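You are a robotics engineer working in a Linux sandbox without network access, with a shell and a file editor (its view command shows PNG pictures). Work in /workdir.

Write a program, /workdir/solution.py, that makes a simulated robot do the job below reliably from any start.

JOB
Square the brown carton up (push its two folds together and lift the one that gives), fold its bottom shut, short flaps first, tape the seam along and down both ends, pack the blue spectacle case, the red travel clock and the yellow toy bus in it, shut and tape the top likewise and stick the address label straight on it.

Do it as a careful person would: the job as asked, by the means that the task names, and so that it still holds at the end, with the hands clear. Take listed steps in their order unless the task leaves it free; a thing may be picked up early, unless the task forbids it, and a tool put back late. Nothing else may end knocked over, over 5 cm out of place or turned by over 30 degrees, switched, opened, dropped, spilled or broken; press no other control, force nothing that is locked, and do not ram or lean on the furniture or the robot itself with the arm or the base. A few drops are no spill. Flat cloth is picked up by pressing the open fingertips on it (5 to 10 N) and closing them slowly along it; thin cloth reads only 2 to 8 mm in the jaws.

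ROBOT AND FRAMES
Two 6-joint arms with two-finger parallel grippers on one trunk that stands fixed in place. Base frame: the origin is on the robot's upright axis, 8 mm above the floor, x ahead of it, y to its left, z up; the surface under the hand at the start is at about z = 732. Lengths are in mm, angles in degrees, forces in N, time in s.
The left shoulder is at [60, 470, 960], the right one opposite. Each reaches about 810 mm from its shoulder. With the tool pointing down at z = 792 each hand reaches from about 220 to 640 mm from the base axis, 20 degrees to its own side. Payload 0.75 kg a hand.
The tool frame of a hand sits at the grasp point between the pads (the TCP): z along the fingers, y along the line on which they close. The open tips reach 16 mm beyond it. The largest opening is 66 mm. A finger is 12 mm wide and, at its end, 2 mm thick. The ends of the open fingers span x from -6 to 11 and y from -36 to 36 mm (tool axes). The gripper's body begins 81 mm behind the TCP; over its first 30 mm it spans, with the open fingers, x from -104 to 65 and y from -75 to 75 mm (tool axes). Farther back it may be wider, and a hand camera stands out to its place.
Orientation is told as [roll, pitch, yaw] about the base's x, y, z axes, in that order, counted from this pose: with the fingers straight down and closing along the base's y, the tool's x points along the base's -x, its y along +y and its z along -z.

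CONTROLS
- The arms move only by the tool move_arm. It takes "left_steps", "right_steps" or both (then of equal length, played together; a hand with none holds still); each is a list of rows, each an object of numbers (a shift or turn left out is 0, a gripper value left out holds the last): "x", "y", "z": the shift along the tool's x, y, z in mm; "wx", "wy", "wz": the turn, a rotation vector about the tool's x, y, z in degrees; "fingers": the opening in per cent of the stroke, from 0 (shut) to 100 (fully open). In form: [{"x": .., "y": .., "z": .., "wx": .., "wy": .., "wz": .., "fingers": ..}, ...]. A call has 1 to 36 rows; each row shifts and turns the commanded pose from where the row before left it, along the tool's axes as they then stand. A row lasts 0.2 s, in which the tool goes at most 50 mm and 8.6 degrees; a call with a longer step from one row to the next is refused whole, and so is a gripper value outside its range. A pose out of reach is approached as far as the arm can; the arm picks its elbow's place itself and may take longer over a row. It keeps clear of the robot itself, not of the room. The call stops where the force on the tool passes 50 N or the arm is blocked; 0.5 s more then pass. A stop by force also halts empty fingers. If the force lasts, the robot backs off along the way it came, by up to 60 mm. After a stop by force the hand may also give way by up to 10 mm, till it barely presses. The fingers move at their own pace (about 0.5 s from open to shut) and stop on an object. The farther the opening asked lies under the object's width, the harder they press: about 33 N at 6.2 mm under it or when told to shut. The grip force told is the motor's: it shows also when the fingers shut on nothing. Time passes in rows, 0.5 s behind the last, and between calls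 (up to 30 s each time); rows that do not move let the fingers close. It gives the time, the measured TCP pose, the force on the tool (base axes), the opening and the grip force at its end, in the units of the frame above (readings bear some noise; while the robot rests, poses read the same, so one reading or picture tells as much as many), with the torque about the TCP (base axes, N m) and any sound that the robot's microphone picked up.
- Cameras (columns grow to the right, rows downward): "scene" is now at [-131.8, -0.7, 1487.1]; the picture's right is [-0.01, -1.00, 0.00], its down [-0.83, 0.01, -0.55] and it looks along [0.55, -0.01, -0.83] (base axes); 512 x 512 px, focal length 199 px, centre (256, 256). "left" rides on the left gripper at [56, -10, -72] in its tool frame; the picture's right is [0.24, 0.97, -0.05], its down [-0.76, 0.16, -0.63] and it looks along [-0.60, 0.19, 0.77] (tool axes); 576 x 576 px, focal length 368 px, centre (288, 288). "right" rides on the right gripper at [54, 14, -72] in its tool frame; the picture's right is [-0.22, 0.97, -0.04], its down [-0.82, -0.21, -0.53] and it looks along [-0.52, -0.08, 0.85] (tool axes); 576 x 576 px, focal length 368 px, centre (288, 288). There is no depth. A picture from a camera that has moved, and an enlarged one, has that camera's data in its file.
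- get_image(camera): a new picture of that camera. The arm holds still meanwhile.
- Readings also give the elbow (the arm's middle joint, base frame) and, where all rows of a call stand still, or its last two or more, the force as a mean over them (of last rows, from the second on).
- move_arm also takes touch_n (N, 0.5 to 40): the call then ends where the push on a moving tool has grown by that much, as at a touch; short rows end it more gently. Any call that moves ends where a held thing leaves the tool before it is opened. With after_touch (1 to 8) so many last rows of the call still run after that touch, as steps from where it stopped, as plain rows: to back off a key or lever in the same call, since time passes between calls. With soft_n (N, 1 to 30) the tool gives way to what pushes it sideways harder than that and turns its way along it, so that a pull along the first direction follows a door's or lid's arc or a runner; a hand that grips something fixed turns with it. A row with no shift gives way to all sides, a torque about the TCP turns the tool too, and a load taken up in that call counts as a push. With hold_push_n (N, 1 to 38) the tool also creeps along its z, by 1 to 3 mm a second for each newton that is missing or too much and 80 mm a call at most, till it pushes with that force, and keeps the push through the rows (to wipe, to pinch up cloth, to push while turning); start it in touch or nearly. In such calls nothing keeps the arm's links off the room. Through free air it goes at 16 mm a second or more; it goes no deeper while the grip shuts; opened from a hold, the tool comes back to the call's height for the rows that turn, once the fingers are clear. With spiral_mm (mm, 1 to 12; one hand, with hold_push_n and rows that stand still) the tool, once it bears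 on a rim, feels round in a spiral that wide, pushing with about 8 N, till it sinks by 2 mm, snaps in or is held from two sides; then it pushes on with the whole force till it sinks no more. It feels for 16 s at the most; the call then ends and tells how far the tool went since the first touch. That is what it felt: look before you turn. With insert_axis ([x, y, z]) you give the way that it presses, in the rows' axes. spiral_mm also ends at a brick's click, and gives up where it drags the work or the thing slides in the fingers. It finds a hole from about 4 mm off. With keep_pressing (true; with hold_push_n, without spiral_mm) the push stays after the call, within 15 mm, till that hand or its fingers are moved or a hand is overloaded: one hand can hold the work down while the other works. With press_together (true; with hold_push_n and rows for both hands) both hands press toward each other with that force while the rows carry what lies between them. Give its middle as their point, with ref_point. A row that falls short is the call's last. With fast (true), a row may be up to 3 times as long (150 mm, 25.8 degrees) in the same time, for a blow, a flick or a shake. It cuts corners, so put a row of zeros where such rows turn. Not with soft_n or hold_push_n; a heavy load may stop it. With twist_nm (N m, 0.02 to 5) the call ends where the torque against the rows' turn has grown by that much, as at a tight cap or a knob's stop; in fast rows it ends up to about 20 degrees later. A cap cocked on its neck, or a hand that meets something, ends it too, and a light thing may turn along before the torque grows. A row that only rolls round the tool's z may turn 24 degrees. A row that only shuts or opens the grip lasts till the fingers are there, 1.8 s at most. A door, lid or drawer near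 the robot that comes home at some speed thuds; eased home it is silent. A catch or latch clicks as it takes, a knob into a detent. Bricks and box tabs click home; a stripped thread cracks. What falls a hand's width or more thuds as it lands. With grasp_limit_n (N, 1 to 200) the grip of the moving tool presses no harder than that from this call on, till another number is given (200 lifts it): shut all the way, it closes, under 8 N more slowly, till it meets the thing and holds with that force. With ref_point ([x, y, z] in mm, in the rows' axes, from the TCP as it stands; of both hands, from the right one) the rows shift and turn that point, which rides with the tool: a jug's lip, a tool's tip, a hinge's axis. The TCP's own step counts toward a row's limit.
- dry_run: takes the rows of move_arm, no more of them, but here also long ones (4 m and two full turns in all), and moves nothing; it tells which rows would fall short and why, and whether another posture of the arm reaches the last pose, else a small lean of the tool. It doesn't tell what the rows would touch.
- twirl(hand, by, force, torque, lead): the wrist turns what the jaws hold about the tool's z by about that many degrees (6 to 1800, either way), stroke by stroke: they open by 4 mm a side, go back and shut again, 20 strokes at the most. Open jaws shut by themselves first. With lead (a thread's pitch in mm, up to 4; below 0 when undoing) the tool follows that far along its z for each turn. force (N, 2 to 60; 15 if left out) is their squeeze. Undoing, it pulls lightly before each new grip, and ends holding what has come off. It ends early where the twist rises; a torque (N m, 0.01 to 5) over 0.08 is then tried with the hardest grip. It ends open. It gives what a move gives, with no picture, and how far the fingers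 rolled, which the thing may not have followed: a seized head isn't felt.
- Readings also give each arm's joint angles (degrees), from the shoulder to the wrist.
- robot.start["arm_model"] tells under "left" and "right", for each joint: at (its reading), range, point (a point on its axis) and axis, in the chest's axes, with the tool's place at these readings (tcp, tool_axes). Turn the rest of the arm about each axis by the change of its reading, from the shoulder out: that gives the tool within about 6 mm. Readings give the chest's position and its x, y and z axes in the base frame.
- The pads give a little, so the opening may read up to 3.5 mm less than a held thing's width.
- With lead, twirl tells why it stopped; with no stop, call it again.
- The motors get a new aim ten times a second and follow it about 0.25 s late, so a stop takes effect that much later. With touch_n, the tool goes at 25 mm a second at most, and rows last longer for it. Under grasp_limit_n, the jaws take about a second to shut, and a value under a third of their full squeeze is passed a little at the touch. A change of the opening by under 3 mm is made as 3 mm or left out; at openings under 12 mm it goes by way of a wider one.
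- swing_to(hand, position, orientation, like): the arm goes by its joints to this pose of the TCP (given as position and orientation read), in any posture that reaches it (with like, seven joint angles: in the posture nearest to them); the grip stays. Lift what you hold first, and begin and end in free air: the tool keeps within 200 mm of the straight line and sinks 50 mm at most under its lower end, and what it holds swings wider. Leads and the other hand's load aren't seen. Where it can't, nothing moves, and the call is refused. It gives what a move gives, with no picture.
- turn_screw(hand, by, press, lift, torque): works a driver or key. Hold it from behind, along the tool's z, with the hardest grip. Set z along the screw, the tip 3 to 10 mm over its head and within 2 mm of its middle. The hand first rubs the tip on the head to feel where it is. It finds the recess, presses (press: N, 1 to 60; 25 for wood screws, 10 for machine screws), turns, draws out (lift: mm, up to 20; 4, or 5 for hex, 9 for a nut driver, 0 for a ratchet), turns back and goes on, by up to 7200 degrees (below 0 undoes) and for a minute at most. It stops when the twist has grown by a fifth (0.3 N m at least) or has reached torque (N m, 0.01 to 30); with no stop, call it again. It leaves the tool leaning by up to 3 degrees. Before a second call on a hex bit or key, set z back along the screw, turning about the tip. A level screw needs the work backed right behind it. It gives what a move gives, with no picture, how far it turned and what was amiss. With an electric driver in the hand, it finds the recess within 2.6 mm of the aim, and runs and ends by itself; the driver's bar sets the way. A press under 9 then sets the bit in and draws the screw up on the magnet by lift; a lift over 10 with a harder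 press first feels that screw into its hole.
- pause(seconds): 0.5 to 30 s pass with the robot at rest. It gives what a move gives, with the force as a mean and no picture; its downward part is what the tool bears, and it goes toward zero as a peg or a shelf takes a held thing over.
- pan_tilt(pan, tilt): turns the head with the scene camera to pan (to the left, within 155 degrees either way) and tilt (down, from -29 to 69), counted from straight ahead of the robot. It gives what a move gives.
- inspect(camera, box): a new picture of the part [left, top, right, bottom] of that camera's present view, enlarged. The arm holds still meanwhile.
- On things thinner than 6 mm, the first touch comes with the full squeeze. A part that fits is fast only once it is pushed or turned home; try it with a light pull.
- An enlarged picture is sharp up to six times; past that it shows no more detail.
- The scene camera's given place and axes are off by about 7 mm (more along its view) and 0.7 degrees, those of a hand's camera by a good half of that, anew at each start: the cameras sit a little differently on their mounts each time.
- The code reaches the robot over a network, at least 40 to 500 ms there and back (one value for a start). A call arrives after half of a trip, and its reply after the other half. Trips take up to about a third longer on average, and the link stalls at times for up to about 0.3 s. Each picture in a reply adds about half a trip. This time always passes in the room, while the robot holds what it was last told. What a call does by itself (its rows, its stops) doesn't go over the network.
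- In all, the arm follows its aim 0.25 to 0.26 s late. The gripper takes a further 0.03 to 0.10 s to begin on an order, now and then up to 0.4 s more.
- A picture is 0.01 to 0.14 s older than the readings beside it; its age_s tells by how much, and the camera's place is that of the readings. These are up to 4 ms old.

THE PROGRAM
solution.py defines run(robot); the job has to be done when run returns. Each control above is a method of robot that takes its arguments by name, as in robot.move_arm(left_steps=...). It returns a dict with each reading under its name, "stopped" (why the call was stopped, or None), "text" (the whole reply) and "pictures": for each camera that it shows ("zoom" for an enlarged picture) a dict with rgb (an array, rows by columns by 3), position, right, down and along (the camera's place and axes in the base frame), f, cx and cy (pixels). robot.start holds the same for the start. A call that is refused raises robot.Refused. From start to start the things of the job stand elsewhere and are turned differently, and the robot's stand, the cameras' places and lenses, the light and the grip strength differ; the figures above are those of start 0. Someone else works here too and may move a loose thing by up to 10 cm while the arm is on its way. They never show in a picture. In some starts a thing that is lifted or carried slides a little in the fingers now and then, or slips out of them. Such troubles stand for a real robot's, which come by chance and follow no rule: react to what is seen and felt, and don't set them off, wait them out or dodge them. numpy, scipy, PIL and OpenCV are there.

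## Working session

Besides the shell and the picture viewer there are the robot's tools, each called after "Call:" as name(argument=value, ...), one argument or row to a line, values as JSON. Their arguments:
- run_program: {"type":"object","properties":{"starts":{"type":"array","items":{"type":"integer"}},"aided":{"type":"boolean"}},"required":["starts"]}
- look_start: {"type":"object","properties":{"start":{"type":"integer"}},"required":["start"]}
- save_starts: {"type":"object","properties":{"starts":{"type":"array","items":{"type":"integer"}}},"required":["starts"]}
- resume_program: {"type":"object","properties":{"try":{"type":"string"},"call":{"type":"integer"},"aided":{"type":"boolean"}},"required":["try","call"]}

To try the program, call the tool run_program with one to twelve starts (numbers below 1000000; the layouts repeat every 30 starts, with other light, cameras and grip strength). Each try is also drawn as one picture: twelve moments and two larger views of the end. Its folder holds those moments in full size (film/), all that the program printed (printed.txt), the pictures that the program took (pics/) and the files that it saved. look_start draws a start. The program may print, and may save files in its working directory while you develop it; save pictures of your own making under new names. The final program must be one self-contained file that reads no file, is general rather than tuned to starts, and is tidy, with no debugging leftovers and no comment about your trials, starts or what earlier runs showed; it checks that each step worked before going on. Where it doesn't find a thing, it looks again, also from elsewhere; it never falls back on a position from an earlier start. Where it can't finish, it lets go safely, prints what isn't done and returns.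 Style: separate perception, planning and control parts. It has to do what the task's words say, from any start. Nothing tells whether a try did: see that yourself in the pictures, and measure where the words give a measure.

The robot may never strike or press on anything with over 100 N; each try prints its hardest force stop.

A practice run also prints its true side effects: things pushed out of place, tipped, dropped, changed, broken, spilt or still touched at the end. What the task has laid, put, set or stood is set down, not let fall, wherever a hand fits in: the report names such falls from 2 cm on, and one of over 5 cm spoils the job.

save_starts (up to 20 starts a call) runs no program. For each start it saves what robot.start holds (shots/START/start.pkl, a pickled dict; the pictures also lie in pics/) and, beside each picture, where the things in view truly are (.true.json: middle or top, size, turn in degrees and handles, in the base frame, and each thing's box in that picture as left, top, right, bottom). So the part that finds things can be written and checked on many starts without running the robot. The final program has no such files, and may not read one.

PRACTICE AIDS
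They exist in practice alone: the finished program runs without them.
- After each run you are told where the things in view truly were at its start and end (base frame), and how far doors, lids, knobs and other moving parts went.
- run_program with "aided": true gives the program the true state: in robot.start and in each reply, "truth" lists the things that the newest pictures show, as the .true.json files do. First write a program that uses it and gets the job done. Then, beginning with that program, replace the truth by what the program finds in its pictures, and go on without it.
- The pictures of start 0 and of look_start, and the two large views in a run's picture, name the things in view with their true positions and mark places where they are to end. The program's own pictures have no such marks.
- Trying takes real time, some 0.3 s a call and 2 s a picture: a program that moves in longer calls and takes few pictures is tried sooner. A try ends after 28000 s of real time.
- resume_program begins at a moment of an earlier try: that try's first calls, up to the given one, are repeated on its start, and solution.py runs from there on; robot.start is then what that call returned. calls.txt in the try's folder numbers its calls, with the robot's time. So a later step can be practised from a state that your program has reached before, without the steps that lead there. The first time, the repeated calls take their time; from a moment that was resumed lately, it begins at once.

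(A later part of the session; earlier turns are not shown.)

Call:
resume_program(
  try="031_start2",
  call=200,
  aided=true,
)

```text
start 2: the program ran to its end; ended at 339 s after 37 calls; force stops 0; side effects: wj carton back bottom is still touched; picture: runs/033_start2/film.png
truly, at the start (base frame, mm): brown carton middle [417.0, -183.0, 732.0], turned -78.0 degrees; blue spectacle case middle [318.0, 267.0, 749.0], turned 62.0 degrees; brown carton inside top [374.0, -192.0, 804.0], turned -78.0 degrees; red travel clock middle [546.0, 268.0, 744.0], turned 137.0 degrees; yellow toy bus middle [423.0, 77.0, 749.0], turned -21.0 degrees; address label middle [584.0, 51.0, 806.0], turned -57.0 degrees; brown carton left bottom flap middle [329.0, -166.0, 739.0], turned to 0.0 degrees (shut 90.0, open 0.0); brown carton left wall middle [410.0, -149.0, 739.0], turned to 2.0 degrees (shut 90.0, open 0.0); brown carton front bottom flap middle [333.0, -201.0, 732.0], turned to 0.0 degrees (shut 90.0, open 0.0); brown carton left top flap middle [491.0, -131.0, 739.0], turned to 0.0 degrees (shut 90.0, open 0.0); brown carton front top flap middle [502.0, -165.0, 732.0], turned to 0.0 degrees (shut 90.0, open 0.0); brown carton back bottom flap middle [362.0, -338.0, 741.0], turned to 0.0 degrees (shut 90.0, open 0.0); brown carton back wall middle [446.0, -320.0, 741.0], turned to 178.0 degrees (shut 90.0, open 0.0); brown carton back top flap middle [531.0, -302.0, 741.0], turned to 0.0 degrees (shut 90.0, open 0.0); label feeder middle [606.0, 65.0, 768.0], turned -57.0 degrees
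truly, at the end (base frame, mm): brown carton middle [261.0, -169.0, 852.0], turned -37.0 degrees; blue spectacle case middle [318.0, 267.0, 749.0], turned 62.0 degrees; brown carton inside top [304.0, -112.0, 897.0], turned -37.0 degrees; yellow toy bus middle [423.0, 77.0, 749.0], turned -21.0 degrees; address label middle [584.0, 51.0, 806.0], turned -57.0 degrees; brown carton back bottom flap middle [325.0, -82.0, 902.0], turned to 91.4 degrees (shut 90.0, open 0.0); brown carton back wall middle [347.0, -54.0, 852.0], turned to 89.5 degrees (shut 90.0, open 0.0); brown carton left bottom flap middle [246.0, -67.0, 888.0], turned to 107.9 degrees (shut 90.0, open 0.0); brown carton right bottom flap middle [361.0, -155.0, 890.0], turned to 104.4 degrees (shut 90.0, open 0.0); brown carton front bottom flap middle [277.0, -147.0, 925.0], turned to 50.8 degrees (shut 90.0, open 0.0); brown carton left wall middle [219.0, -46.0, 852.0], turned to 90.5 degrees (shut 90.0, open 0.0); brown carton right wall middle [389.0, -176.0, 852.0], turned to 90.5 degrees (shut 90.0, open 0.0); brown carton back top flap middle [346.0, -54.0, 766.0], turned to 1.0 degrees (shut 90.0, open 0.0); brown carton left top flap middle [219.0, -47.0, 770.0], turned to 0.8 degrees (shut 90.0, open 0.0); brown carton right top flap middle [389.0, -177.0, 770.0], turned to -1.1 degrees (shut 90.0, open 0.0); brown carton front top flap middle [261.0, -168.0, 766.0], turned to 1.7 degrees (shut 90.0, open 0.0)
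truly, parts that move: brown carton left bottom flap turns from 90 (shut) to 0 (open) degrees: 0 at the start, 0 to 172 on the way, 107.9 at the end; brown carton left wall turns from 90 (shut) to 0 (open) degrees: 2 at the start, 2 to 92.9 on the way, 90.5 at the end; brown carton front bottom flap turns from 90 (shut) to 0 (open) degrees: 0 at the start, 0 to 90.7 on the way, 50.8 at the end; brown carton left top flap turns from 90 (shut) to 0 (open) degrees: 0 at the start, 0 to 0.8 on the way, 0.8 at the end; brown carton front top flap turns from 90 (shut) to 0 (open) degrees: 0 at the start, -0.7 to 1.8 on the way, 1.7 at the end; brown carton back bottom flap turns from 90 (shut) to 0 (open) degrees: 0 at the start, -1.1 to 91.4 on the way, 91.4 at the end; brown carton back wall turns from 90 (shut) to 0 (open) degrees: 178 at the start, 87.1 to 178 on the way, 89.5 at the end; brown carton back top flap turns from 90 (shut) to 0 (open) degrees: 0 at the start, -1.7 to 1.9 on the way, 1 at the end
m0 [172.0, 172.0, -1.1, 0.2] 88.5 [ 0. -1.  5.] -51.0 89 [ 6. -1.  4.] [-2.  0.  6.]
m1 [104.9, 104.9, -1.1, 0.1] 89.5 [-1. -5.  0.] -54.0 90 [ 0. -1. -2.] [ 0.  1. -0.]
[ 372.5 -106.   902. ] [ 0.58778525 -0.80901699  0.        ]
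a0 [104.8, 104.8, 14.5, 22.5] 92.9 [5. 8. 0.] -49.0 90 [-1.  7.  3.] [  2. -11.   8.]
a1 [104.8, 104.8, 18.7, 90.7] 92.9 [6. 7. 0.] -49.0 90 [-3. 12. 12.] [  5. -14.  22.]
a2 [104.8, 104.8, 7.0, 51.1] 92.8 [ 18. -26.   0.] -40.0 90 [ 0. -0. -1.] [-1.  0. -1.]
None
None
b0 [107.8, 104.4, 91.4, 50.8] 89.4 [-15. -55.   0.] -37.0 90 [-1.  0. 16.] [ 1.  1. -0.]
```

```bash
cd /workdir; R=runs/033_start2; python3 dev/mont.py 3 512 $R/a0l.png $R/a0r.png $R/a1.png $R/a1l.png $R/a2.png $R/b0.png; cut -c1-40 $R/calls.txt | tail -38 | tr '\n' ';'
```

```text
200 288.7 s inspect;201 289.2 s get_image;202 289.8 s get_image;203 290.5 s get_image;204 291.9 s move_arm;205 294.5 s move_arm;206 295.9 s move_arm;207 296.3 s get_image;208 296.9 s get_image;209 300.2 s move_arm;210 300.5 s get_image;211 301.2 s get_image;212 302.9 s move_arm;213 305.6 s swing_to;214 307.8 s swing_to;215 309.5 s move_arm;216 312.8 s move_arm;217 313.1 s get_image;218 313.8 s get_image;219 317.0 s move_arm;220 317.3 s get_image;221 318.0 s get_image;222 318.6 s inspect;223 323.6 s move_arm;224 323.9 s get_image;225 324.6 s get_image;226 325.3 s inspect;227 327.7 s swing_to;228 328.1 s get_image;229 328.8 s get_image;230 330.8 s move_arm;231 331.9 s move_arm;232 333.0 s move_arm;233 334.0 s move_arm;234 336.9 s move_arm;235 337.2 s get_image;236 337.9 s get_image;237 338.6 s inspect;
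```

View /workdir/tmp/m.png

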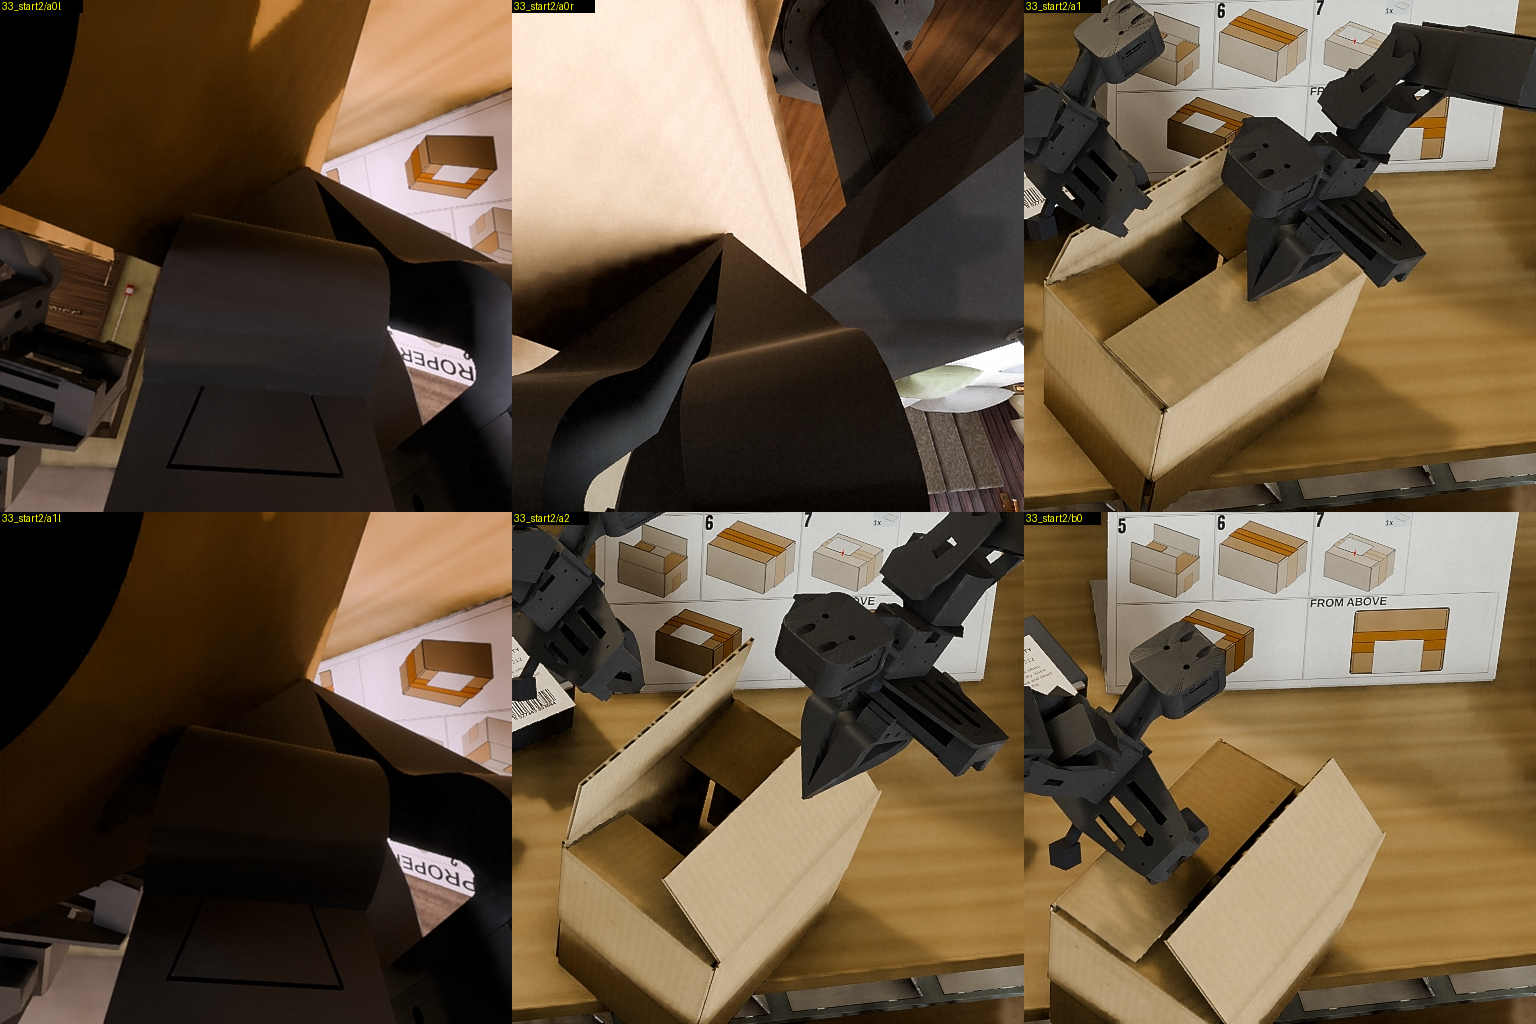

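```bash
cd /workdir; cat > dev/e15.py <<'EOF'
def run(robot):
    b=Bot(robot); z0=731
    C=np.array([304,-112,z0+171.]); E=Rz(-37); ex,ey=E[:,:2].T
    def state(tag,z=True):
        b.snap('left',tag+'l')
        if z: b.zoom([340,-130,z0+170],200,tag)
        print(tag,[b.T.get(f'brown carton {n} bottom flap',{}).get('now') for n in ('left','right','back','front')],np.round((b.T['brown carton inside']['top']-C)@E),b.T['brown carton inside']['yaw'],*[np.round(b.force(h)@E) for h in SIDE])
    b.by('left',up*100,step=10); b.snap('scene','s0'); state('a0',0)
    if b.r['clock']: C[:2]=b.T['brown carton inside']['top'][:2]; E=Rz(b.T['brown carton inside']['yaw']); ex,ey=E[:,:2].T
    b.swing('right',[480,-520,1000],frame(-up,x=[-1,0,0])); b.snap('right','g0')
    print(b.T.get('red tape gun'))
    RL=frame(-up+0.6*ex,x=-up); L=C-35*ex
    b.go('left',tcp(L+85*up,RL),RL,66); b.go('left',tcp(L+62*up,RL),RL,66); b.settle('left',tcp(L+62*up,RL),RL)
    for k in range(4):
        b.by('left',-(25 if k==0 else 12)*up,step=8,hold=3); state(f'b{k}',k==3); b.st('left')
    g=b.T.get('red tape gun',{'yaw':-35,'handles':[[570,-500,760]]}); G=Rz(g['yaw']); gx,gy=G[:,0],G[:,1]
    H=np.array(g['handles'][0])+45*gx
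    R=frame(-up,x=-gx)
    b.swing('right',H+120*up,R)
    b.go('right',H+60*up,R,48); b.settle('right',H+60*up,R)
    b.by('right',-62*up,step=15); b.grip('right',0); b.st('right','grip')
    b.by('right',250*up-80*gx,step=25); b.st('right','lift'); b.snap('right','r2'); b.snap('scene','s2')
    print(b.T.get('red tape gun'),b.meas('right'))
EOF
cat dev/base.py dev/e15.py > solution.py; python3 dev/fake.py 2 2>&1 | head
```

```text
(no output)
```

Call:
resume_program(
  try="033_start2",
  call=237,
  aided=true,
)

```text
start 2: the program ran to its end; ended at 374 s after 27 calls; force stops 0; side effects: wj carton back bottom is still touched; wj carton front bottom is still touched; picture: runs/034_start2/film.png
truly, at the start (base frame, mm): brown carton middle [417.0, -183.0, 732.0], turned -78.0 degrees; blue spectacle case middle [318.0, 267.0, 749.0], turned 62.0 degrees; brown carton inside top [374.0, -192.0, 804.0], turned -78.0 degrees; red travel clock middle [546.0, 268.0, 744.0], turned 137.0 degrees; yellow toy bus middle [423.0, 77.0, 749.0], turned -21.0 degrees; address label middle [584.0, 51.0, 806.0], turned -57.0 degrees; brown carton left bottom flap middle [329.0, -166.0, 739.0], turned to 0.0 degrees (shut 90.0, open 0.0); brown carton left wall middle [410.0, -149.0, 739.0], turned to 2.0 degrees (shut 90.0, open 0.0); brown carton front bottom flap middle [333.0, -201.0, 732.0], turned to 0.0 degrees (shut 90.0, open 0.0); brown carton left top flap middle [491.0, -131.0, 739.0], turned to 0.0 degrees (shut 90.0, open 0.0); brown carton front top flap middle [502.0, -165.0, 732.0], turned to 0.0 degrees (shut 90.0, open 0.0); brown carton back bottom flap middle [362.0, -338.0, 741.0], turned to 0.0 degrees (shut 90.0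, open 0.0); brown carton back wall middle [446.0, -320.0, 741.0], turned to 178.0 degrees (shut 90.0, open 0.0); brown carton back top flap middle [531.0, -302.0, 741.0], turned to 0.0 degrees (shut 90.0, open 0.0); label feeder middle [606.0, 65.0, 768.0], turned -57.0 degrees
truly, at the end (base frame, mm): brown carton middle [261.0, -165.0, 852.0], turned -38.0 degrees; blue spectacle case middle [318.0, 267.0, 749.0], turned 62.0 degrees; red travel clock middle [546.0, 268.0, 744.0], turned 137.0 degrees; address label middle [584.0, 51.0, 806.0], turned -57.0 degrees; brown carton back bottom flap middle [326.0, -76.0, 915.0], turned to 69.6 degrees (shut 90.0, open 0.0); brown carton front bottom flap middle [281.0, -140.0, 918.0], turned to 65.4 degrees (shut 90.0, open 0.0); brown carton left bottom flap middle [248.0, -62.0, 890.0], turned to 104.8 degrees (shut 90.0, open 0.0); brown carton left wall middle [220.0, -42.0, 852.0], turned to 91.5 degrees (shut 90.0, open 0.0); brown carton back wall middle [347.0, -50.0, 852.0], turned to 88.5 degrees (shut 90.0, open 0.0); brown carton right bottom flap middle [360.0, -153.0, 890.0], turned to 104.4 degrees (shut 90.0, open 0.0); brown carton right wall middle [388.0, -174.0, 852.0], turned to 91.5 degrees (shut 90.0, open 0.0); brown carton left top flap middle [221.0, -42.0, 769.0], turned to 0.8 degrees (shut 90.0, open 0.0); brown carton front top flap middle [261.0, -165.0, 766.0], turned to -0.1 degrees (shut 90.0, open 0.0); brown carton back top flap middle [347.0, -51.0, 766.0], turned to 0.9 degrees (shut 90.0, open 0.0); brown carton right top flap middle [389.0, -174.0, 770.0], turned to -1.1 degrees (shut 90.0, open 0.0); red tape gun middle [637.0, -545.0, 760.0], turned -40.0 degrees
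truly, parts that move: brown carton left bottom flap turns from 90 (shut) to 0 (open) degrees: 0 at the start, 0 to 172 on the way, 104.8 at the end; brown carton left wall turns from 90 (shut) to 0 (open) degrees: 2 at the start, 2 to 92.9 on the way, 91.5 at the end; brown carton front bottom flap turns from 90 (shut) to 0 (open) degrees: 0 at the start, 0 to 90.7 on the way, 65.4 at the end; brown carton left top flap turns from 90 (shut) to 0 (open) degrees: 0 at the start, 0 to 0.8 on the way, 0.8 at the end; brown carton front top flap turns from 90 (shut) to 0 (open) degrees: 0 at the start, -0.7 to 1.8 on the way, -0.1 at the end; brown carton back bottom flap turns from 90 (shut) to 0 (open) degrees: 0 at the start, -1.1 to 91.4 on the way, 69.6 at the end; brown carton back wall turns from 90 (shut) to 0 (open) degrees: 178 at the start, 87.1 to 178 on the way, 88.5 at the end; brown carton back top flap turns from 90 (shut) to 0 (open) degrees: 0 at the start, -1.7 to 1.9 on the way, 0.9 at the end
a0 [104.8, 104.4, 51.2, 50.8] [-1.  3. -5.] -39.0 [-0.  0. -2.] [ 2.  1. -0.]
None
b0 [104.8, 104.4, 51.1, 51.1] [ 1.  1. -5.] -38.0 [ 3. -2.  0.] [-2. -2.  0.]
           t=351.9 l p=[273.4, -85.0, 958.0] lag=[-5.4, 4.3, -45.9] rlag=[5.4, 1.5, -0.5] F=[1.3, -3.7, 0.2] w=65.7/0.0 q=[75, 32, 68, -22, 55, 44]
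b1 [104.8, 104.4, 54.6, 53.5] [-0. -1. -5.] -38.0 [ 3. -3.  2.] [-2. -2. -0.]
           t=354.4 l p=[273.4, -85.2, 950.1] lag=[-5.4, 4.1, -41.8] rlag=[4.8, 1.3, -0.6] F=[0.0, -4.2, 1.6] w=65.9/0.4 q=[75, 32, 70, -22, 52, 46]
b2 [104.8, 104.4, 61.8, 58.0] [ 1.  1. -5.] -38.0 [ 3. -2.  5.] [-3. -1. -0.]
           t=356.9 l p=[274.0, -85.7, 944.2] lag=[-4.8, 3.6, -35.7] rlag=[4.1, 1.0, -0.8] F=[0.9, -3.5, 4.8] w=65.9/0.1 q=[75, 32, 71, -23, 51, 46]
b3 [104.8, 104.4, 69.1, 65.0] [ 1.  1. -5.] -38.0 [ 1. -2.  6.] [-2. -2. -1.]
           t=359.4 l p=[274.0, -85.6, 938.1] lag=[-4.8, 3.7, -29.8] rlag=[3.5, 0.8, -0.8] F=[0.2, -2.1, 5.9] w=65.5/0.0 q=[75, 32, 73, -24, 49, 48]
grip       t=369.2 r p=[620.7, -529.1, 791.3] lag=[7.4, -5.2, 21.1] rlag=[-0.6, -2.0, -0.3] F=[-2.7, -0.3, 22.6] w=0.0/23.3 q=[-6, 51, 60, 0, 65, 29]
lift       t=372.2 r p=[546.4, -481.0, 997.2] lag=[-1.4, -3.0, -23.0] rlag=[-0.1, 2.8, -0.1] F=[-1.0, -0.2, -0.9] w=0.0/23.8 q=[-1, 27, 63, 0, 91, 34]
{'name': 'red tape gun', 'centre': [637.0, -545.0, 760.0], 'size': [307.0, 125.0, 58.0], 'yaw': -40.0, 'tilt': 0, 'foot_top_z': [731.0, 789.0], 'handles': [[554.0, -499.0, 760.0]]} (array([ 546.4, -481. ,  997.2]), array([[-0.82110419,  0.57047657, -0.01855791],
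       [ 0.57068228,  0.82112845, -0.00835555],
       [ 0.01047178, -0.01745145, -0.99979287]]))
```

```bash
cd /workdir; tail -1 runs/034_start2/calls.txt; cat > dev/e16.py <<'EOF'
def run(robot):
    b=Bot(robot); z0=731
    C=np.array([304,-108,z0+171.]); E=Rz(-38); ex,ey=E[:,:2].T
    def state(tag,z=True):
        b.snap('left',tag+'l')
        if z: b.zoom([340,-130,z0+170],220,tag)
        print(tag,[b.T.get(f'brown carton {n} bottom flap',{}).get('now') for n in ('back','front')],np.round((b.T['brown carton']['centre']-C)@E+[0,72,50]),b.T['brown carton']['yaw'],*[np.round(b.force(h)@E) for h in SIDE],[(n,t.get('centre'),t.get('size')) for n,t in b.T.items() if 'tape' in n and 'gun' not in n])
    b.snap('scene','s0')
    for k in range(2):
        b.by('left',-25*up-6*ex,step=8,hold=3); state(f'b{k}',0); b.st('left')
    G=Rz(-40); gx,gy=G[:,0],G[:,1]
    H=np.array([554,-499,760])+45*gx
    R=frame(-up,x=-gx)
    b.go('right',H+100*up,R,48); b.go('right',H+60*up,R,48); b.settle('right',H+60*up,R)
    b.by('right',-68*up,step=15); b.grip('right',0); b.st('right','grip')
    b.by('right',330*up-80*gx,step=25); b.st('right','lift'); b.snap('right','r2'); b.snap('scene','s2')
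    g=b.T.get('red tape gun'); print(g); mp,mR=b.meas('right')
    if g: print((g['centre']-mp)@mR,(g['handles'][0]-mp)@mR)
    M=Ry(-46)@G.T@R; roller=np.array([188,-31,2.])
    def pose(P,pitch):
        Gn=E@Ry(-pitch)@np.column_stack([[0,0,-1],[1,0,0],[0,-1,0]])
        return (C+E@np.array(P,float)-Gn@roller,Gn@M)
    b.swing('right',*pose([180,0,0],0)); b.move(right=pose([160,0,-45],0)); b.settle('right',*pose([160,0,-45],0)); state('c0'); b.snap('right','r3')
    g=b.T.get('red tape gun'); print(g); mp,mR=b.meas('right')
    if g: print((g['centre']-mp)@mR,(g['handles'][0]-mp)@mR,(g['centre']-C)@E,(g['handles'][0]-C)@E)
    b.st('right')
EOF
cat dev/base.py dev/e16.py > solution.py; python3 dev/fake.py 2 2>&1 | head
```

```text
264 373.3 s get_image
```

Call:
resume_program(
  try="034_start2",
  call=264,
  aided=true,
)

```text
start 2: the program ran to its end; ended at 402 s after 21 calls; force stops 0; side effects: wj carton left is still touched; wj carton back bottom is still touched; wj carton front bottom is still touched; wj gun is still touched; picture: runs/035_start2/film.png
truly, at the start (base frame, mm): brown carton middle [417.0, -183.0, 732.0], turned -78.0 degrees; blue spectacle case middle [318.0, 267.0, 749.0], turned 62.0 degrees; brown carton inside top [374.0, -192.0, 804.0], turned -78.0 degrees; red travel clock middle [546.0, 268.0, 744.0], turned 137.0 degrees; yellow toy bus middle [423.0, 77.0, 749.0], turned -21.0 degrees; address label middle [584.0, 51.0, 806.0], turned -57.0 degrees; brown carton left bottom flap middle [329.0, -166.0, 739.0], turned to 0.0 degrees (shut 90.0, open 0.0); brown carton left wall middle [410.0, -149.0, 739.0], turned to 2.0 degrees (shut 90.0, open 0.0); brown carton front bottom flap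 middle [333.0, -201.0, 732.0], turned to 0.0 degrees (shut 90.0, open 0.0); brown carton left top flap middle [491.0, -131.0, 739.0], turned to 0.0 degrees (shut 90.0, open 0.0); brown carton front top flap middle [502.0, -165.0, 732.0], turned to 0.0 degrees (shut 90.0, open 0.0); brown carton back bottom flap middle [362.0, -338.0, 741.0], turned to 0.0 degrees (shut 90.0, open 0.0); brown carton back wall middle [446.0, -320.0, 741.0], turned to 178.0 degrees (shut 90.0, open 0.0); brown carton back top flap middle [531.0, -302.0, 741.0], turned to 0.0 degrees (shut 90.0, open 0.0); label feeder middle [606.0, 65.0, 768.0], turned -57.0 degrees
truly, at the end (base frame, mm): brown carton middle [258.0, -168.0, 851.0], turned -37.0 degrees; blue spectacle case middle [318.0, 267.0, 749.0], turned 62.0 degrees; brown carton inside top [301.0, -111.0, 897.0], turned -37.0 degrees; red travel clock middle [546.0, 268.0, 744.0], turned 137.0 degrees; address label middle [584.0, 51.0, 806.0], turned -57.0 degrees; brown carton left bottom flap middle [243.0, -66.0, 889.0], turned to 104.8 degrees (shut 90.0, open 0.0); brown carton front bottom flap middle [279.0, -140.0, 905.0], turned to 85.2 degrees (shut 90.0, open 0.0); brown carton back bottom flap middle [321.0, -81.0, 902.0], turned to 91.2 degrees (shut 90.0, open 0.0); red tape gun middle [456.0, -248.0, 980.0], turned -124.0 degrees; brown carton left wall middle [216.0, -45.0, 851.0], turned to 90.8 degrees (shut 90.0, open 0.0); brown carton back wall middle [344.0, -53.0, 853.0], turned to 89.2 degrees (shut 90.0, open 0.0); brown carton right bottom flap middle [357.0, -155.0, 891.0], turned to 104.4 degrees (shut 90.0, open 0.0); brown carton right wall middle [386.0, -175.0, 853.0], turned to 90.8 degrees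 (shut 90.0, open 0.0); brown carton left top flap middle [218.0, -46.0, 769.0], turned to 0.8 degrees (shut 90.0, open 0.0); brown carton front top flap middle [260.0, -167.0, 765.0], turned to 1.6 degrees (shut 90.0, open 0.0); brown carton back top flap middle [346.0, -51.0, 767.0], turned to -2.4 degrees (shut 90.0, open 0.0)
truly, parts that move: brown carton left bottom flap turns from 90 (shut) to 0 (open) degrees: 0 at the start, 0 to 107.8 on the way, 104.8 at the end; brown carton left wall turns from 90 (shut) to 0 (open) degrees: 2 at the start, 2 to 91.9 on the way, 90.8 at the end; brown carton front bottom flap turns from 90 (shut) to 0 (open) degrees: 0 at the start, 0 to 85.3 on the way, 85.2 at the end; brown carton left top flap turns from 90 (shut) to 0 (open) degrees: 0 at the start, 0 to 0.8 on the way, 0.8 at the end; brown carton front top flap turns from 90 (shut) to 0 (open) degrees: 0 at the start, -0.1 to 1.8 on the way, 1.6 at the end; brown carton back bottom flap turns from 90 (shut) to 0 (open) degrees: 0 at the start, 0 to 91.4 on the way, 91.2 at the end; brown carton back wall turns from 90 (shut) to 0 (open) degrees: 178 at the start, 88.1 to 178 on the way, 89.2 at the end; brown carton back top flap turns from 90 (shut) to 0 (open) degrees: 0 at the start, -2.4 to 0 on the way, -2.4 at the end
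b0 [88.7, 81.9] [-1. -3. -2.] -38.0 [ 1. -2. 10.] [ 0. -1. -2.] []
           t=376.3 l p=[269.0, -85.5, 924.0] lag=[-0.3, -3.8, 11.4] rlag=[-1.3, -0.4, -0.1] F=[-0.8, -1.9, 9.9] w=64.8/0.0 q=[75, 32, 76, -26, 45, 51]
b1 [91.1, 85.3] [ 1. -4. -1.] -38.0 [-0.  0. 22.] [ 0. -0. -1.] []
           t=379.2 l p=[270.8, -86.8, 921.9] lag=[6.3, -8.8, 34.3] rlag=[-3.4, -1.9, -0.3] F=[-0.2, 0.2, 22.2] w=65.0/0.0 q=[75, 32, 79, -29, 41, 54]
grip       t=388.5 r p=[588.1, -529.2, 749.2] lag=[10.4, 3.8, 16.8] rlag=[0.4, -1.7, 0.3] F=[-2.3, 0.2, 1.7] w=21.8/30.5 q=[-6, 52, 68, 0, 61, 34]
lift       t=392.1 r p=[515.1, -480.6, 1056.5] lag=[-1.3, 1.0, -5.9] rlag=[0.4, 1.0, 0.5] F=[-0.3, -0.2, -5.1] w=21.6/29.6 q=[-1, 23, 59, 0, 101, 39]
{'name': 'red tape gun', 'centre': [559.0, -500.0, 1028.0], 'size': [307.0, 125.0, 58.0], 'yaw': -47.0, 'tilt': 39, 'foot_top_z': [902.0, 1154.0], 'handles': [[498.0, -459.0, 1088.0]]}
[-47.36743159  14.39217937  25.78781879] [ 28.4471137    4.39768819 -30.37502363]
c0 [91.2, 85.2] [ 1. -4. -1.] -37.0 [-0. -1. 21.] [ 1.  2. -5.] []
{'name': 'red tape gun', 'centre': [456.0, -248.0, 980.0], 'size': [307.0, 125.0, 58.0], 'yaw': -124.0, 'tilt': 75, 'foot_top_z': [824.0, 1136.0], 'handles': [[455.0, -218.0, 1070.0]]}
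[-56.94687861  14.81234302  32.9785917 ] [ 22.06216934  -4.65097574 -15.80408519] [205.97024109 -16.74096126  78.        ] [186.71238608   6.28369988 168.        ]
           t=399.7 r p=[455.6, -224.7, 1043.3] lag=[-0.1, -3.3, -24.5] rlag=[-1.4, 3.1, -0.6] F=[1.5, 0.8, -5.1] w=21.6/30.3 q=[24, -2, 107, 31, 39, 134]
```

```bash
cd /workdir; R=runs/035_start2; python3 dev/mont.py 2 640 $R/c0.png $R/c0l.png $R/r3.png $R/s2.png; tail -1 $R/calls.txt
```

```text
285 401.4 s get_image
```

View /workdir/tmp/m.png

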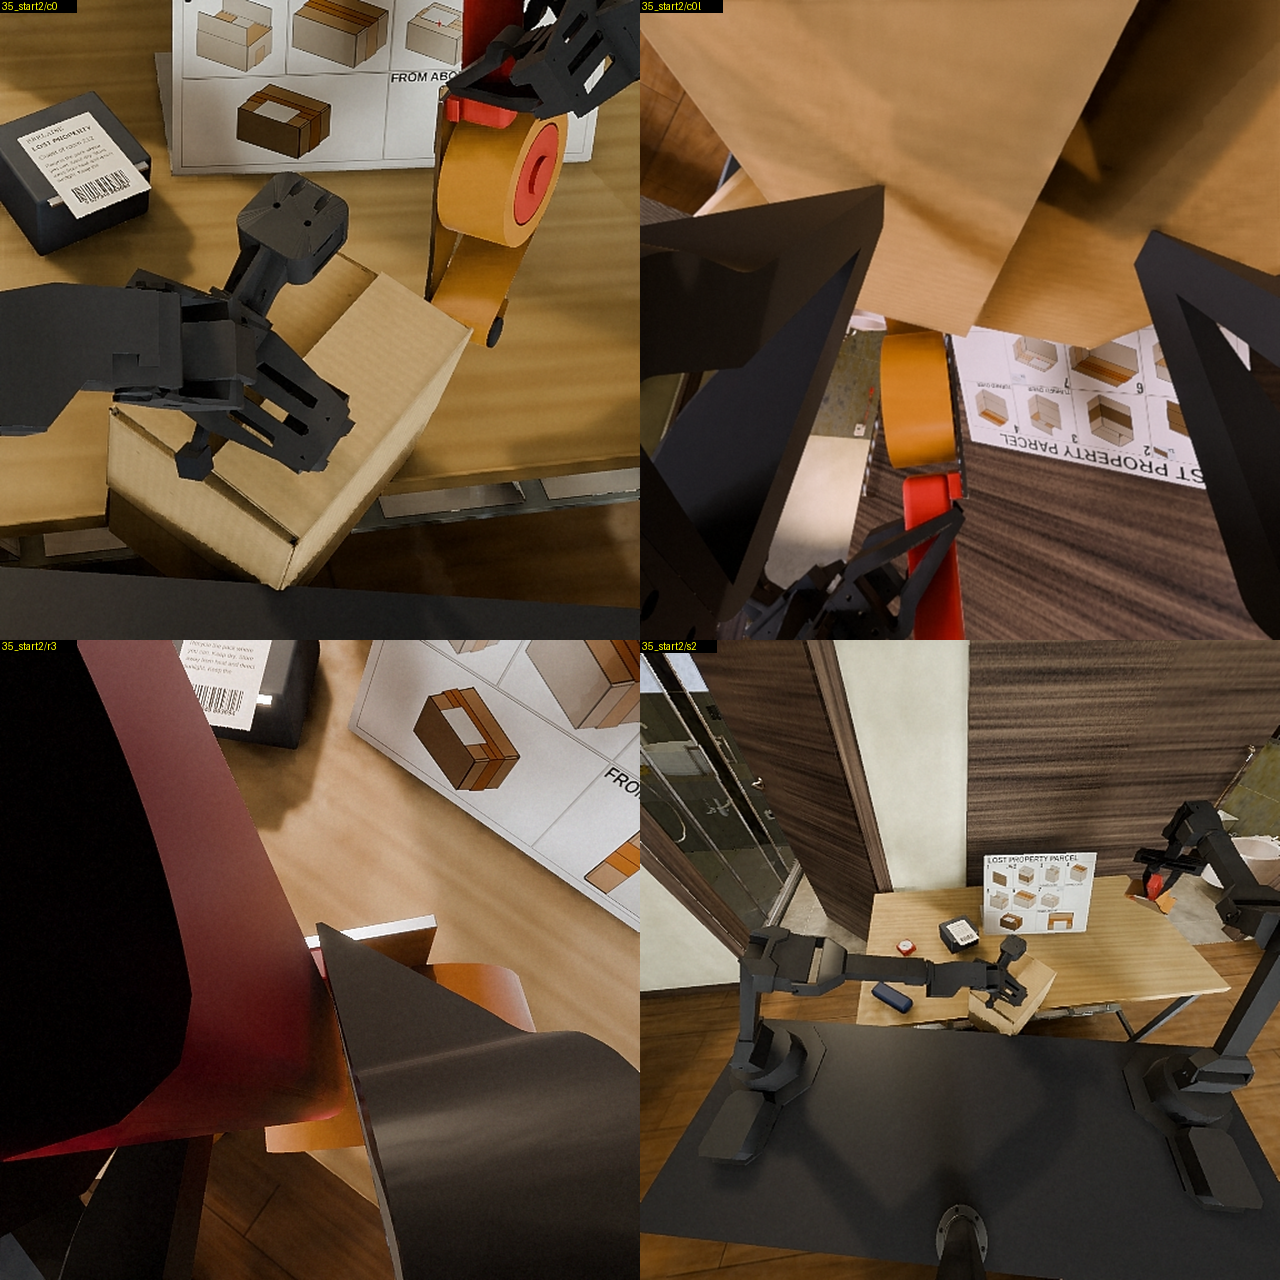

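```bash
cd /workdir; cat > dev/e17.py <<'EOF'
def run(robot):
    b=Bot(robot); z0=731
    C=np.array([301,-111,z0+171.]); E=Rz(-37); ex,ey=E[:,:2].T
    def gun():
        b.snap('right','rr'); g=b.T.get('red tape gun'); mp,mR=b.meas('right')
        if not g or not b.r['clock']: return mp+[0,0,-190],mR@(Ry(-40)@DOWN).T
        a=np.array(g['centre'])-g['handles'][0]
        G=Rot.align_vectors([unit(a),mR[:,1]],[unit([93.5,19.5,0]),[0,1,0]],weights=[100,1])[0].as_matrix()
        return np.array(g['centre'])+G@[139.5,-50.5,2],G
    def state(tag,z=True):
        b.snap('left',tag+'l'); P,G=gun()
        if z: b.zoom([370,-160,z0+170],140,tag)
        print(tag,[b.T.get(f'brown carton {n} bottom flap',{}).get('now') for n in ('back','front')],np.round((b.T['brown carton']['centre']-C)@E+[0,72,50]),'roller',np.round((P-C)@E),np.round(G[:,0]@E,2),*[np.round(b.force(h)@E) for h in SIDE],[(n,t.get('centre'),t.get('size')) for n,t in b.T.items() if 'tape' in n and 'gun' not in n])
    def to(P,pitch=0,fresh=True):
        nonlocal ref
        if fresh:
            Q,G=gun(); p,R=b.cmd['right']; ref=(G.T@(p-Q),G.T@R)
        Gn=E@Ry(-pitch)@np.column_stack([[0,0,-1],[1,0,0],[0,-1,0]])
        b.move(right=(C+E@np.array(P,float)+Gn@ref[0],Gn@ref[1]),step=6,hold=2)
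    ref=None
    b.snap('scene','s0')
    to([150,0,-50]); to([140,0,-50]); state('a0',0)
    to([120,0,-50]); state('a1',0)
    to([100,0,-50],0,False); state('a2')
    to([100,0,-25],0,False); state('a3',0)
    to([100,0,0],0,False); state('a4')
    to([100,0,12],0,False);to([85,0,12],0,False); state('a5',0)
    to([70,0,0],0,False); state('a6',0)
    to([40,0,0],0,False); state('a7')
EOF
cat dev/base.py dev/e17.py > solution.py; python3 dev/fake.py 2 2>&1 | head -5
```

```text
(no output)
```

Call:
resume_program(
  try="035_start2",
  call=285,
  aided=true,
)

```text
start 2: the program ran to its end; ended at 437 s after 33 calls; force stops 0; side effects: wj carton is still touched; wj carton left is still touched; wj carton back bottom is still touched; wj carton front bottom is still touched; wj gun is still touched; picture: runs/036_start2/film.png
truly, at the start (base frame, mm): brown carton middle [417.0, -183.0, 732.0], turned -78.0 degrees; blue spectacle case middle [318.0, 267.0, 749.0], turned 62.0 degrees; brown carton inside top [374.0, -192.0, 804.0], turned -78.0 degrees; red travel clock middle [546.0, 268.0, 744.0], turned 137.0 degrees; yellow toy bus middle [423.0, 77.0, 749.0], turned -21.0 degrees; address label middle [584.0, 51.0, 806.0], turned -57.0 degrees; brown carton left bottom flap middle [329.0, -166.0, 739.0], turned to 0.0 degrees (shut 90.0, open 0.0); brown carton left wall middle [410.0, -149.0, 739.0], turned to 2.0 degrees (shut 90.0, open 0.0); brown carton front bottom flap middle [333.0, -201.0, 732.0], turned to 0.0 degrees (shut 90.0, open 0.0); brown carton left top flap middle [491.0, -131.0, 739.0], turned to 0.0 degrees (shut 90.0, open 0.0); brown carton front top flap middle [502.0, -165.0, 732.0], turned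 to 0.0 degrees (shut 90.0, open 0.0); brown carton back bottom flap middle [362.0, -338.0, 741.0], turned to 0.0 degrees (shut 90.0, open 0.0); brown carton back wall middle [446.0, -320.0, 741.0], turned to 178.0 degrees (shut 90.0, open 0.0); brown carton back top flap middle [531.0, -302.0, 741.0], turned to 0.0 degrees (shut 90.0, open 0.0); label feeder middle [606.0, 65.0, 768.0], turned -57.0 degrees
truly, at the end (base frame, mm): brown carton middle [258.0, -168.0, 851.0], turned -37.0 degrees; blue spectacle case middle [318.0, 267.0, 749.0], turned 62.0 degrees; brown carton inside top [301.0, -111.0, 897.0], turned -37.0 degrees; red travel clock middle [546.0, 268.0, 744.0], turned 137.0 degrees; address label middle [584.0, 51.0, 806.0], turned -57.0 degrees; brown carton left bottom flap middle [243.0, -66.0, 889.0], turned to 104.8 degrees (shut 90.0, open 0.0); brown carton front bottom flap middle [279.0, -140.0, 905.0], turned to 85.1 degrees (shut 90.0, open 0.0); brown carton back bottom flap middle [321.0, -81.0, 902.0], turned to 91.2 degrees (shut 90.0, open 0.0); red tape gun middle [402.0, -192.0, 1060.0], turned -36.0 degrees; brown carton left wall middle [216.0, -46.0, 851.0], turned to 90.6 degrees (shut 90.0, open 0.0); brown carton right bottom flap middle [358.0, -155.0, 891.0], turned to 104.4 degrees (shut 90.0, open 0.0); brown carton right wall middle [386.0, -175.0, 853.0], turned to 90.6 degrees (shut 90.0, open 0.0); brown carton left top flap middle [218.0, -46.0, 769.0], turned to 0.8 degrees (shut 90.0, open 0.0); brown carton front top flap middle [260.0, -167.0, 765.0], turned to 1.2 degrees (shut 90.0, open 0.0); brown carton right top flap middle [388.0, -175.0, 771.0], turned to -1.1 degrees (shut 90.0, open 0.0); label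 feeder middle [606.0, 65.0, 768.0], turned -57.0 degrees
truly, parts that move: brown carton left bottom flap turns from 90 (shut) to 0 (open) degrees: 0 at the start, 0 to 104.8 on the way, 104.8 at the end; brown carton left wall turns from 90 (shut) to 0 (open) degrees: 2 at the start, 2 to 91.5 on the way, 90.6 at the end; brown carton front bottom flap turns from 90 (shut) to 0 (open) degrees: 0 at the start, 0 to 85.3 on the way, 85.1 at the end; brown carton left top flap turns from 90 (shut) to 0 (open) degrees: 0 at the start, 0 to 0.8 on the way, 0.8 at the end; brown carton front top flap turns from 90 (shut) to 0 (open) degrees: 0 at the start, -0.1 to 1.8 on the way, 1.2 at the end; brown carton back bottom flap turns from 90 (shut) to 0 (open) degrees: 0 at the start, 0 to 91.2 on the way, 91.2 at the end; brown carton back wall turns from 90 (shut) to 0 (open) degrees: 178 at the start, 178 to 178 on the way, 178 at the end; brown carton back top flap turns from 90 (shut) to 0 (open) degrees: 0 at the start, -2.4 to 0.9 on the way, -2.4 at the end
a0 [91.2, 85.2] [-0.  1. -1.] roller [146.   1. -50.] [ 0.01  0.   -1.  ] [ 1. -1. 21.] [ 1.  2. -4.] []
a1 [91.2, 85.2] [-0.  1. -1.] roller [125.  -2. -51.] [ 0.01  0.01 -1.  ] [ 0. -1. 20.] [ 1.  2. -3.] []
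a2 [91.2, 85.1] [-0.  1. -1.] roller [117.  -3. -50.] [ 0.04 -0.   -1.  ] [-1. -1. 22.] [ 3.  2. -4.] []
a3 [91.2, 85.1] [-0.  1. -1.] roller [117. -12. -35.] [ 0.04 -0.03 -1.  ] [-1.  1. 21.] [ 3.  1. -6.] []
a4 [91.2, 85.1] [-0.  1. -1.] roller [117. -12. -10.] [ 0.04 -0.03 -1.  ] [ 0. -1. 21.] [ 2.  1. -5.] []
a5 [91.2, 85.1] [-0.  1. -1.] roller [109.  -8.  12.] [ 0.05 -0.   -1.  ] [-0. -1. 20.] [ 3.  1. -2.] []
a6 [91.2, 85.1] [-0.  1. -1.] roller [109.  -3.  11.] [ 0.09  0.02 -1.  ] [ 1. -0. 20.] [ 5. -0.  4.] []
a7 [91.2, 85.1] [-0.  1. -1.] roller [111.  -3.  11.] [ 0.22  0.01 -0.98] [-1. -1. 20.] [5. 2. 4.] []
```

```bash
cd /workdir; R=runs/036_start2; python3 dev/mont.py 3 512 $R/a2.png $R/a4.png $R/a7.png; cut -c1-22 $R/calls.txt | tail -40 | grep move | tr '\n' ';'
```

```text
280 397.4 s move_arm;281 398.5 s move_arm;282 399.7 s move_arm;288 405.1 s move_arm;290 407.2 s move_arm;294 411.5 s move_arm;297 414.9 s move_arm;301 419.1 s move_arm;304 422.7 s move_arm;308 426.3 s move_arm;309 428.1 s move_arm;312 431.5 s move_arm;315 435.1 s move_arm;
```

View /workdir/tmp/m.png

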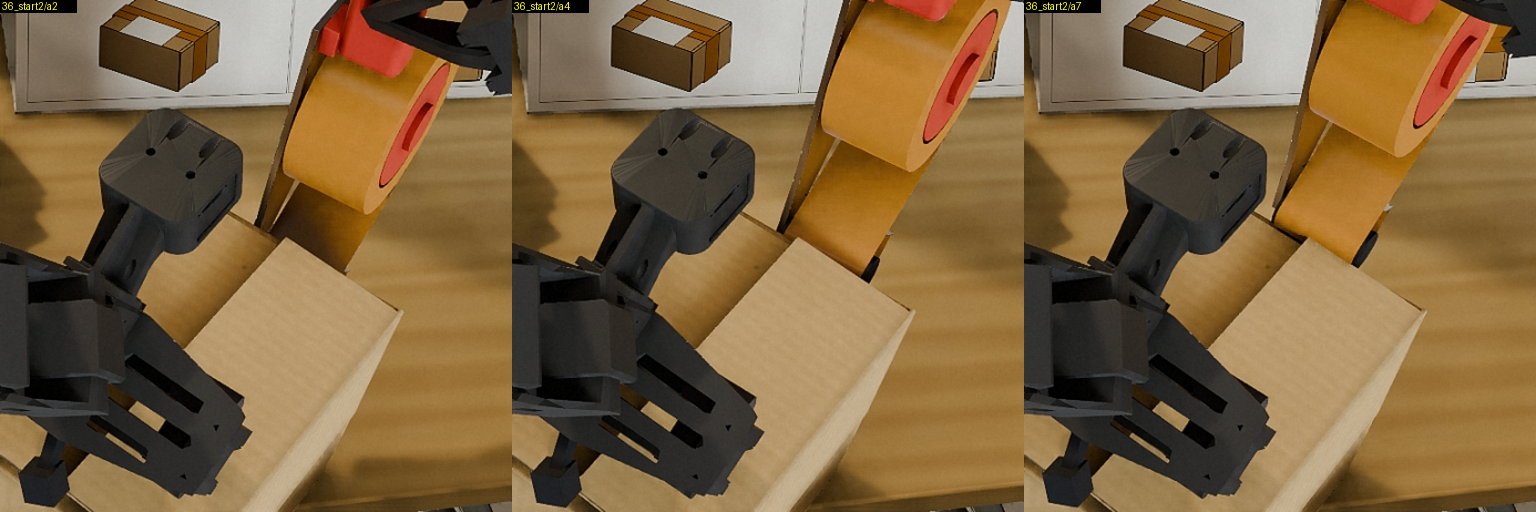

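```bash
cd /workdir; python3 - <<'EOF'
s=open('dev/e17.py').read()
s=s[:s.index("    to([150,0,-50])")]
open('dev/e18.py','w').write(s+"""    b.by('right',45*ex+25*up,step=8,hold=2); state('a0',0)
    to([105,0,40]); state('a1')
    to([85,0,30]); to([85,0,-10],0,False); state('a2')
    to([65,0,-10],0,False); state('a3',0)
    to([45,0,-10],0,False); state('a4',0)
    to([25,0,-10],0,False); state('a5')
    to([45,0,60],0,False); state('a6')
    print([n for n in b.T])
""")
EOF
cat dev/base.py dev/e18.py > solution.py; tail -1 runs/036_start2/calls.txt
```

```text
318 436.7 s inspect
```

Call:
resume_program(
  try="036_start2",
  call=318,
  aided=true,
)

```text
start 2: the program ran to its end; ended at 470 s after 29 calls; force stops 0; side effects: wj carton back bottom is still touched; wj gun is still touched; picture: runs/037_start2/film.png
truly, at the start (base frame, mm): brown carton middle [417.0, -183.0, 732.0], turned -78.0 degrees; blue spectacle case middle [318.0, 267.0, 749.0], turned 62.0 degrees; brown carton inside top [374.0, -192.0, 804.0], turned -78.0 degrees; red travel clock middle [546.0, 268.0, 744.0], turned 137.0 degrees; yellow toy bus middle [423.0, 77.0, 749.0], turned -21.0 degrees; address label middle [584.0, 51.0, 806.0], turned -57.0 degrees; brown carton left bottom flap middle [329.0, -166.0, 739.0], turned to 0.0 degrees (shut 90.0, open 0.0); brown carton left wall middle [410.0, -149.0, 739.0], turned to 2.0 degrees (shut 90.0, open 0.0); brown carton front bottom flap middle [333.0, -201.0, 732.0], turned to 0.0 degrees (shut 90.0, open 0.0); brown carton left top flap middle [491.0, -131.0, 739.0], turned to 0.0 degrees (shut 90.0, open 0.0); brown carton front top flap middle [502.0, -165.0, 732.0], turned to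 0.0 degrees (shut 90.0, open 0.0); brown carton back bottom flap middle [362.0, -338.0, 741.0], turned to 0.0 degrees (shut 90.0, open 0.0); brown carton back wall middle [446.0, -320.0, 741.0], turned to 178.0 degrees (shut 90.0, open 0.0); brown carton back top flap middle [531.0, -302.0, 741.0], turned to 0.0 degrees (shut 90.0, open 0.0); label feeder middle [606.0, 65.0, 768.0], turned -57.0 degrees
truly, at the end (base frame, mm): brown carton middle [260.0, -167.0, 852.0], turned -37.0 degrees; blue spectacle case middle [318.0, 267.0, 749.0], turned 62.0 degrees; brown carton inside top [304.0, -110.0, 897.0], turned -37.0 degrees; red travel clock middle [546.0, 268.0, 744.0], turned 137.0 degrees; address label middle [584.0, 51.0, 806.0], turned -57.0 degrees; brown carton left bottom flap middle [246.0, -65.0, 888.0], turned to 106.8 degrees (shut 90.0, open 0.0); brown carton front bottom flap middle [282.0, -138.0, 902.0], turned to 91.5 degrees (shut 90.0, open 0.0); brown carton back bottom flap middle [325.0, -80.0, 902.0], turned to 91.4 degrees (shut 90.0, open 0.0); red tape gun middle [381.0, -171.0, 1106.0], turned -85.0 degrees; brown carton left wall middle [218.0, -45.0, 852.0], turned to 90.4 degrees (shut 90.0, open 0.0); brown carton right bottom flap middle [361.0, -154.0, 887.0], turned to 109.1 degrees (shut 90.0, open 0.0); brown carton right wall middle [389.0, -174.0, 852.0], turned to 90.5 degrees (shut 90.0, open 0.0); brown carton left top flap middle [219.0, -45.0, 770.0], turned to 0.7 degrees (shut 90.0, open 0.0); brown carton front top flap middle [261.0, -167.0, 766.0], turned to 0.3 degrees (shut 90.0, open 0.0); brown carton right top flap middle [389.0, -174.0, 770.0], turned to -1.1 degrees (shut 90.0, open 0.0); label feeder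 middle [606.0, 65.0, 768.0], turned -57.0 degrees
truly, parts that move: brown carton left bottom flap turns from 90 (shut) to 0 (open) degrees: 0 at the start, 0 to 106.8 on the way, 106.8 at the end; brown carton left wall turns from 90 (shut) to 0 (open) degrees: 2 at the start, 2 to 90.7 on the way, 90.4 at the end; brown carton front bottom flap turns from 90 (shut) to 0 (open) degrees: 0 at the start, 0 to 91.5 on the way, 91.5 at the end; brown carton left top flap turns from 90 (shut) to 0 (open) degrees: 0 at the start, 0 to 0.8 on the way, 0.7 at the end; brown carton front top flap turns from 90 (shut) to 0 (open) degrees: 0 at the start, 0 to 1.6 on the way, 0.3 at the end; brown carton back bottom flap turns from 90 (shut) to 0 (open) degrees: 0 at the start, 0 to 91.4 on the way, 91.4 at the end; brown carton back wall turns from 90 (shut) to 0 (open) degrees: 178 at the start, 178 to 178 on the way, 178 at the end; brown carton back top flap turns from 90 (shut) to 0 (open) degrees: 0 at the start, 0 to 0 on the way, 0 at the end
a0 [91.2, 85.1] [-0.  1. -1.] roller [109.  -8.  17.] [ 0.09 -0.   -1.  ] [-1. -0. 22.] [ 0. -2. -6.] []
a1 [91.2, 85.2] [-0.  1. -1.] roller [96.  2. 38.] [-0.05  0.   -1.  ] [ 1.  0. 20.] [-1. -2. -5.] []
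   >>  ['heard: rip']
a2 [91.3, 91.5] [1. 3. 0.] roller [88. 11. 17.] [-0.    0.04 -1.  ] [ 3. -0. 18.] [1. 1. 9.] []
   >>  ['heard: rip']
a3 [91.3, 91.5] [1. 3. 0.] roller [72. 10. 16.] [ 0.01  0.03 -1.  ] [ 3. -1. 18.] [2. 2. 8.] []
   >>  ['heard: rip']
a4 [91.3, 91.5] [1. 3. 0.] roller [54. 10. 16.] [ 0.01  0.03 -1.  ] [ 2. -1. 18.] [2. 2. 8.] []
   >>  ['heard: rip']
a5 [91.3, 91.5] [1. 3. 0.] roller [38. 10. 16.] [ 0.03  0.03 -1.  ] [ 2. -1. 19.] [2. 1. 7.] []
   >>  ['heard: rip']
a6 [91.4, 91.5] [1. 3. 0.] roller [50. -6. 65.] [ 0.   -0.03 -1.  ] [ 1. -1. 20.] [-1. -2. -6.] []
['brown carton', 'blue spectacle case', 'brown carton inside', 'red travel clock', 'address label', 'brown carton left bottom flap', 'brown carton front bottom flap', 'brown carton back bottom flap', 'red tape gun', 'brown carton left wall', 'brown carton right bottom flap', 'brown carton right wall', 'brown carton left top flap', 'brown carton front top flap', 'brown carton right top flap', 'label feeder']
```

```bash
cd /workdir; R=runs/037_start2; python3 dev/mont.py 4 400 $R/a1.png $R/a2.png $R/a5.png $R/a6.png; cut -c1-22 $R/calls.txt | tail -40 | grep move | tr '\n' ';'
```

```text
308 426.3 s move_arm;309 428.1 s move_arm;312 431.5 s move_arm;315 435.1 s move_arm;320 440.2 s move_arm;324 444.4 s move_arm;329 449.0 s move_arm;330 451.9 s move_arm;334 455.9 s move_arm;337 459.2 s move_arm;340 462.6 s move_arm;344 468.4 s move_arm;
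```

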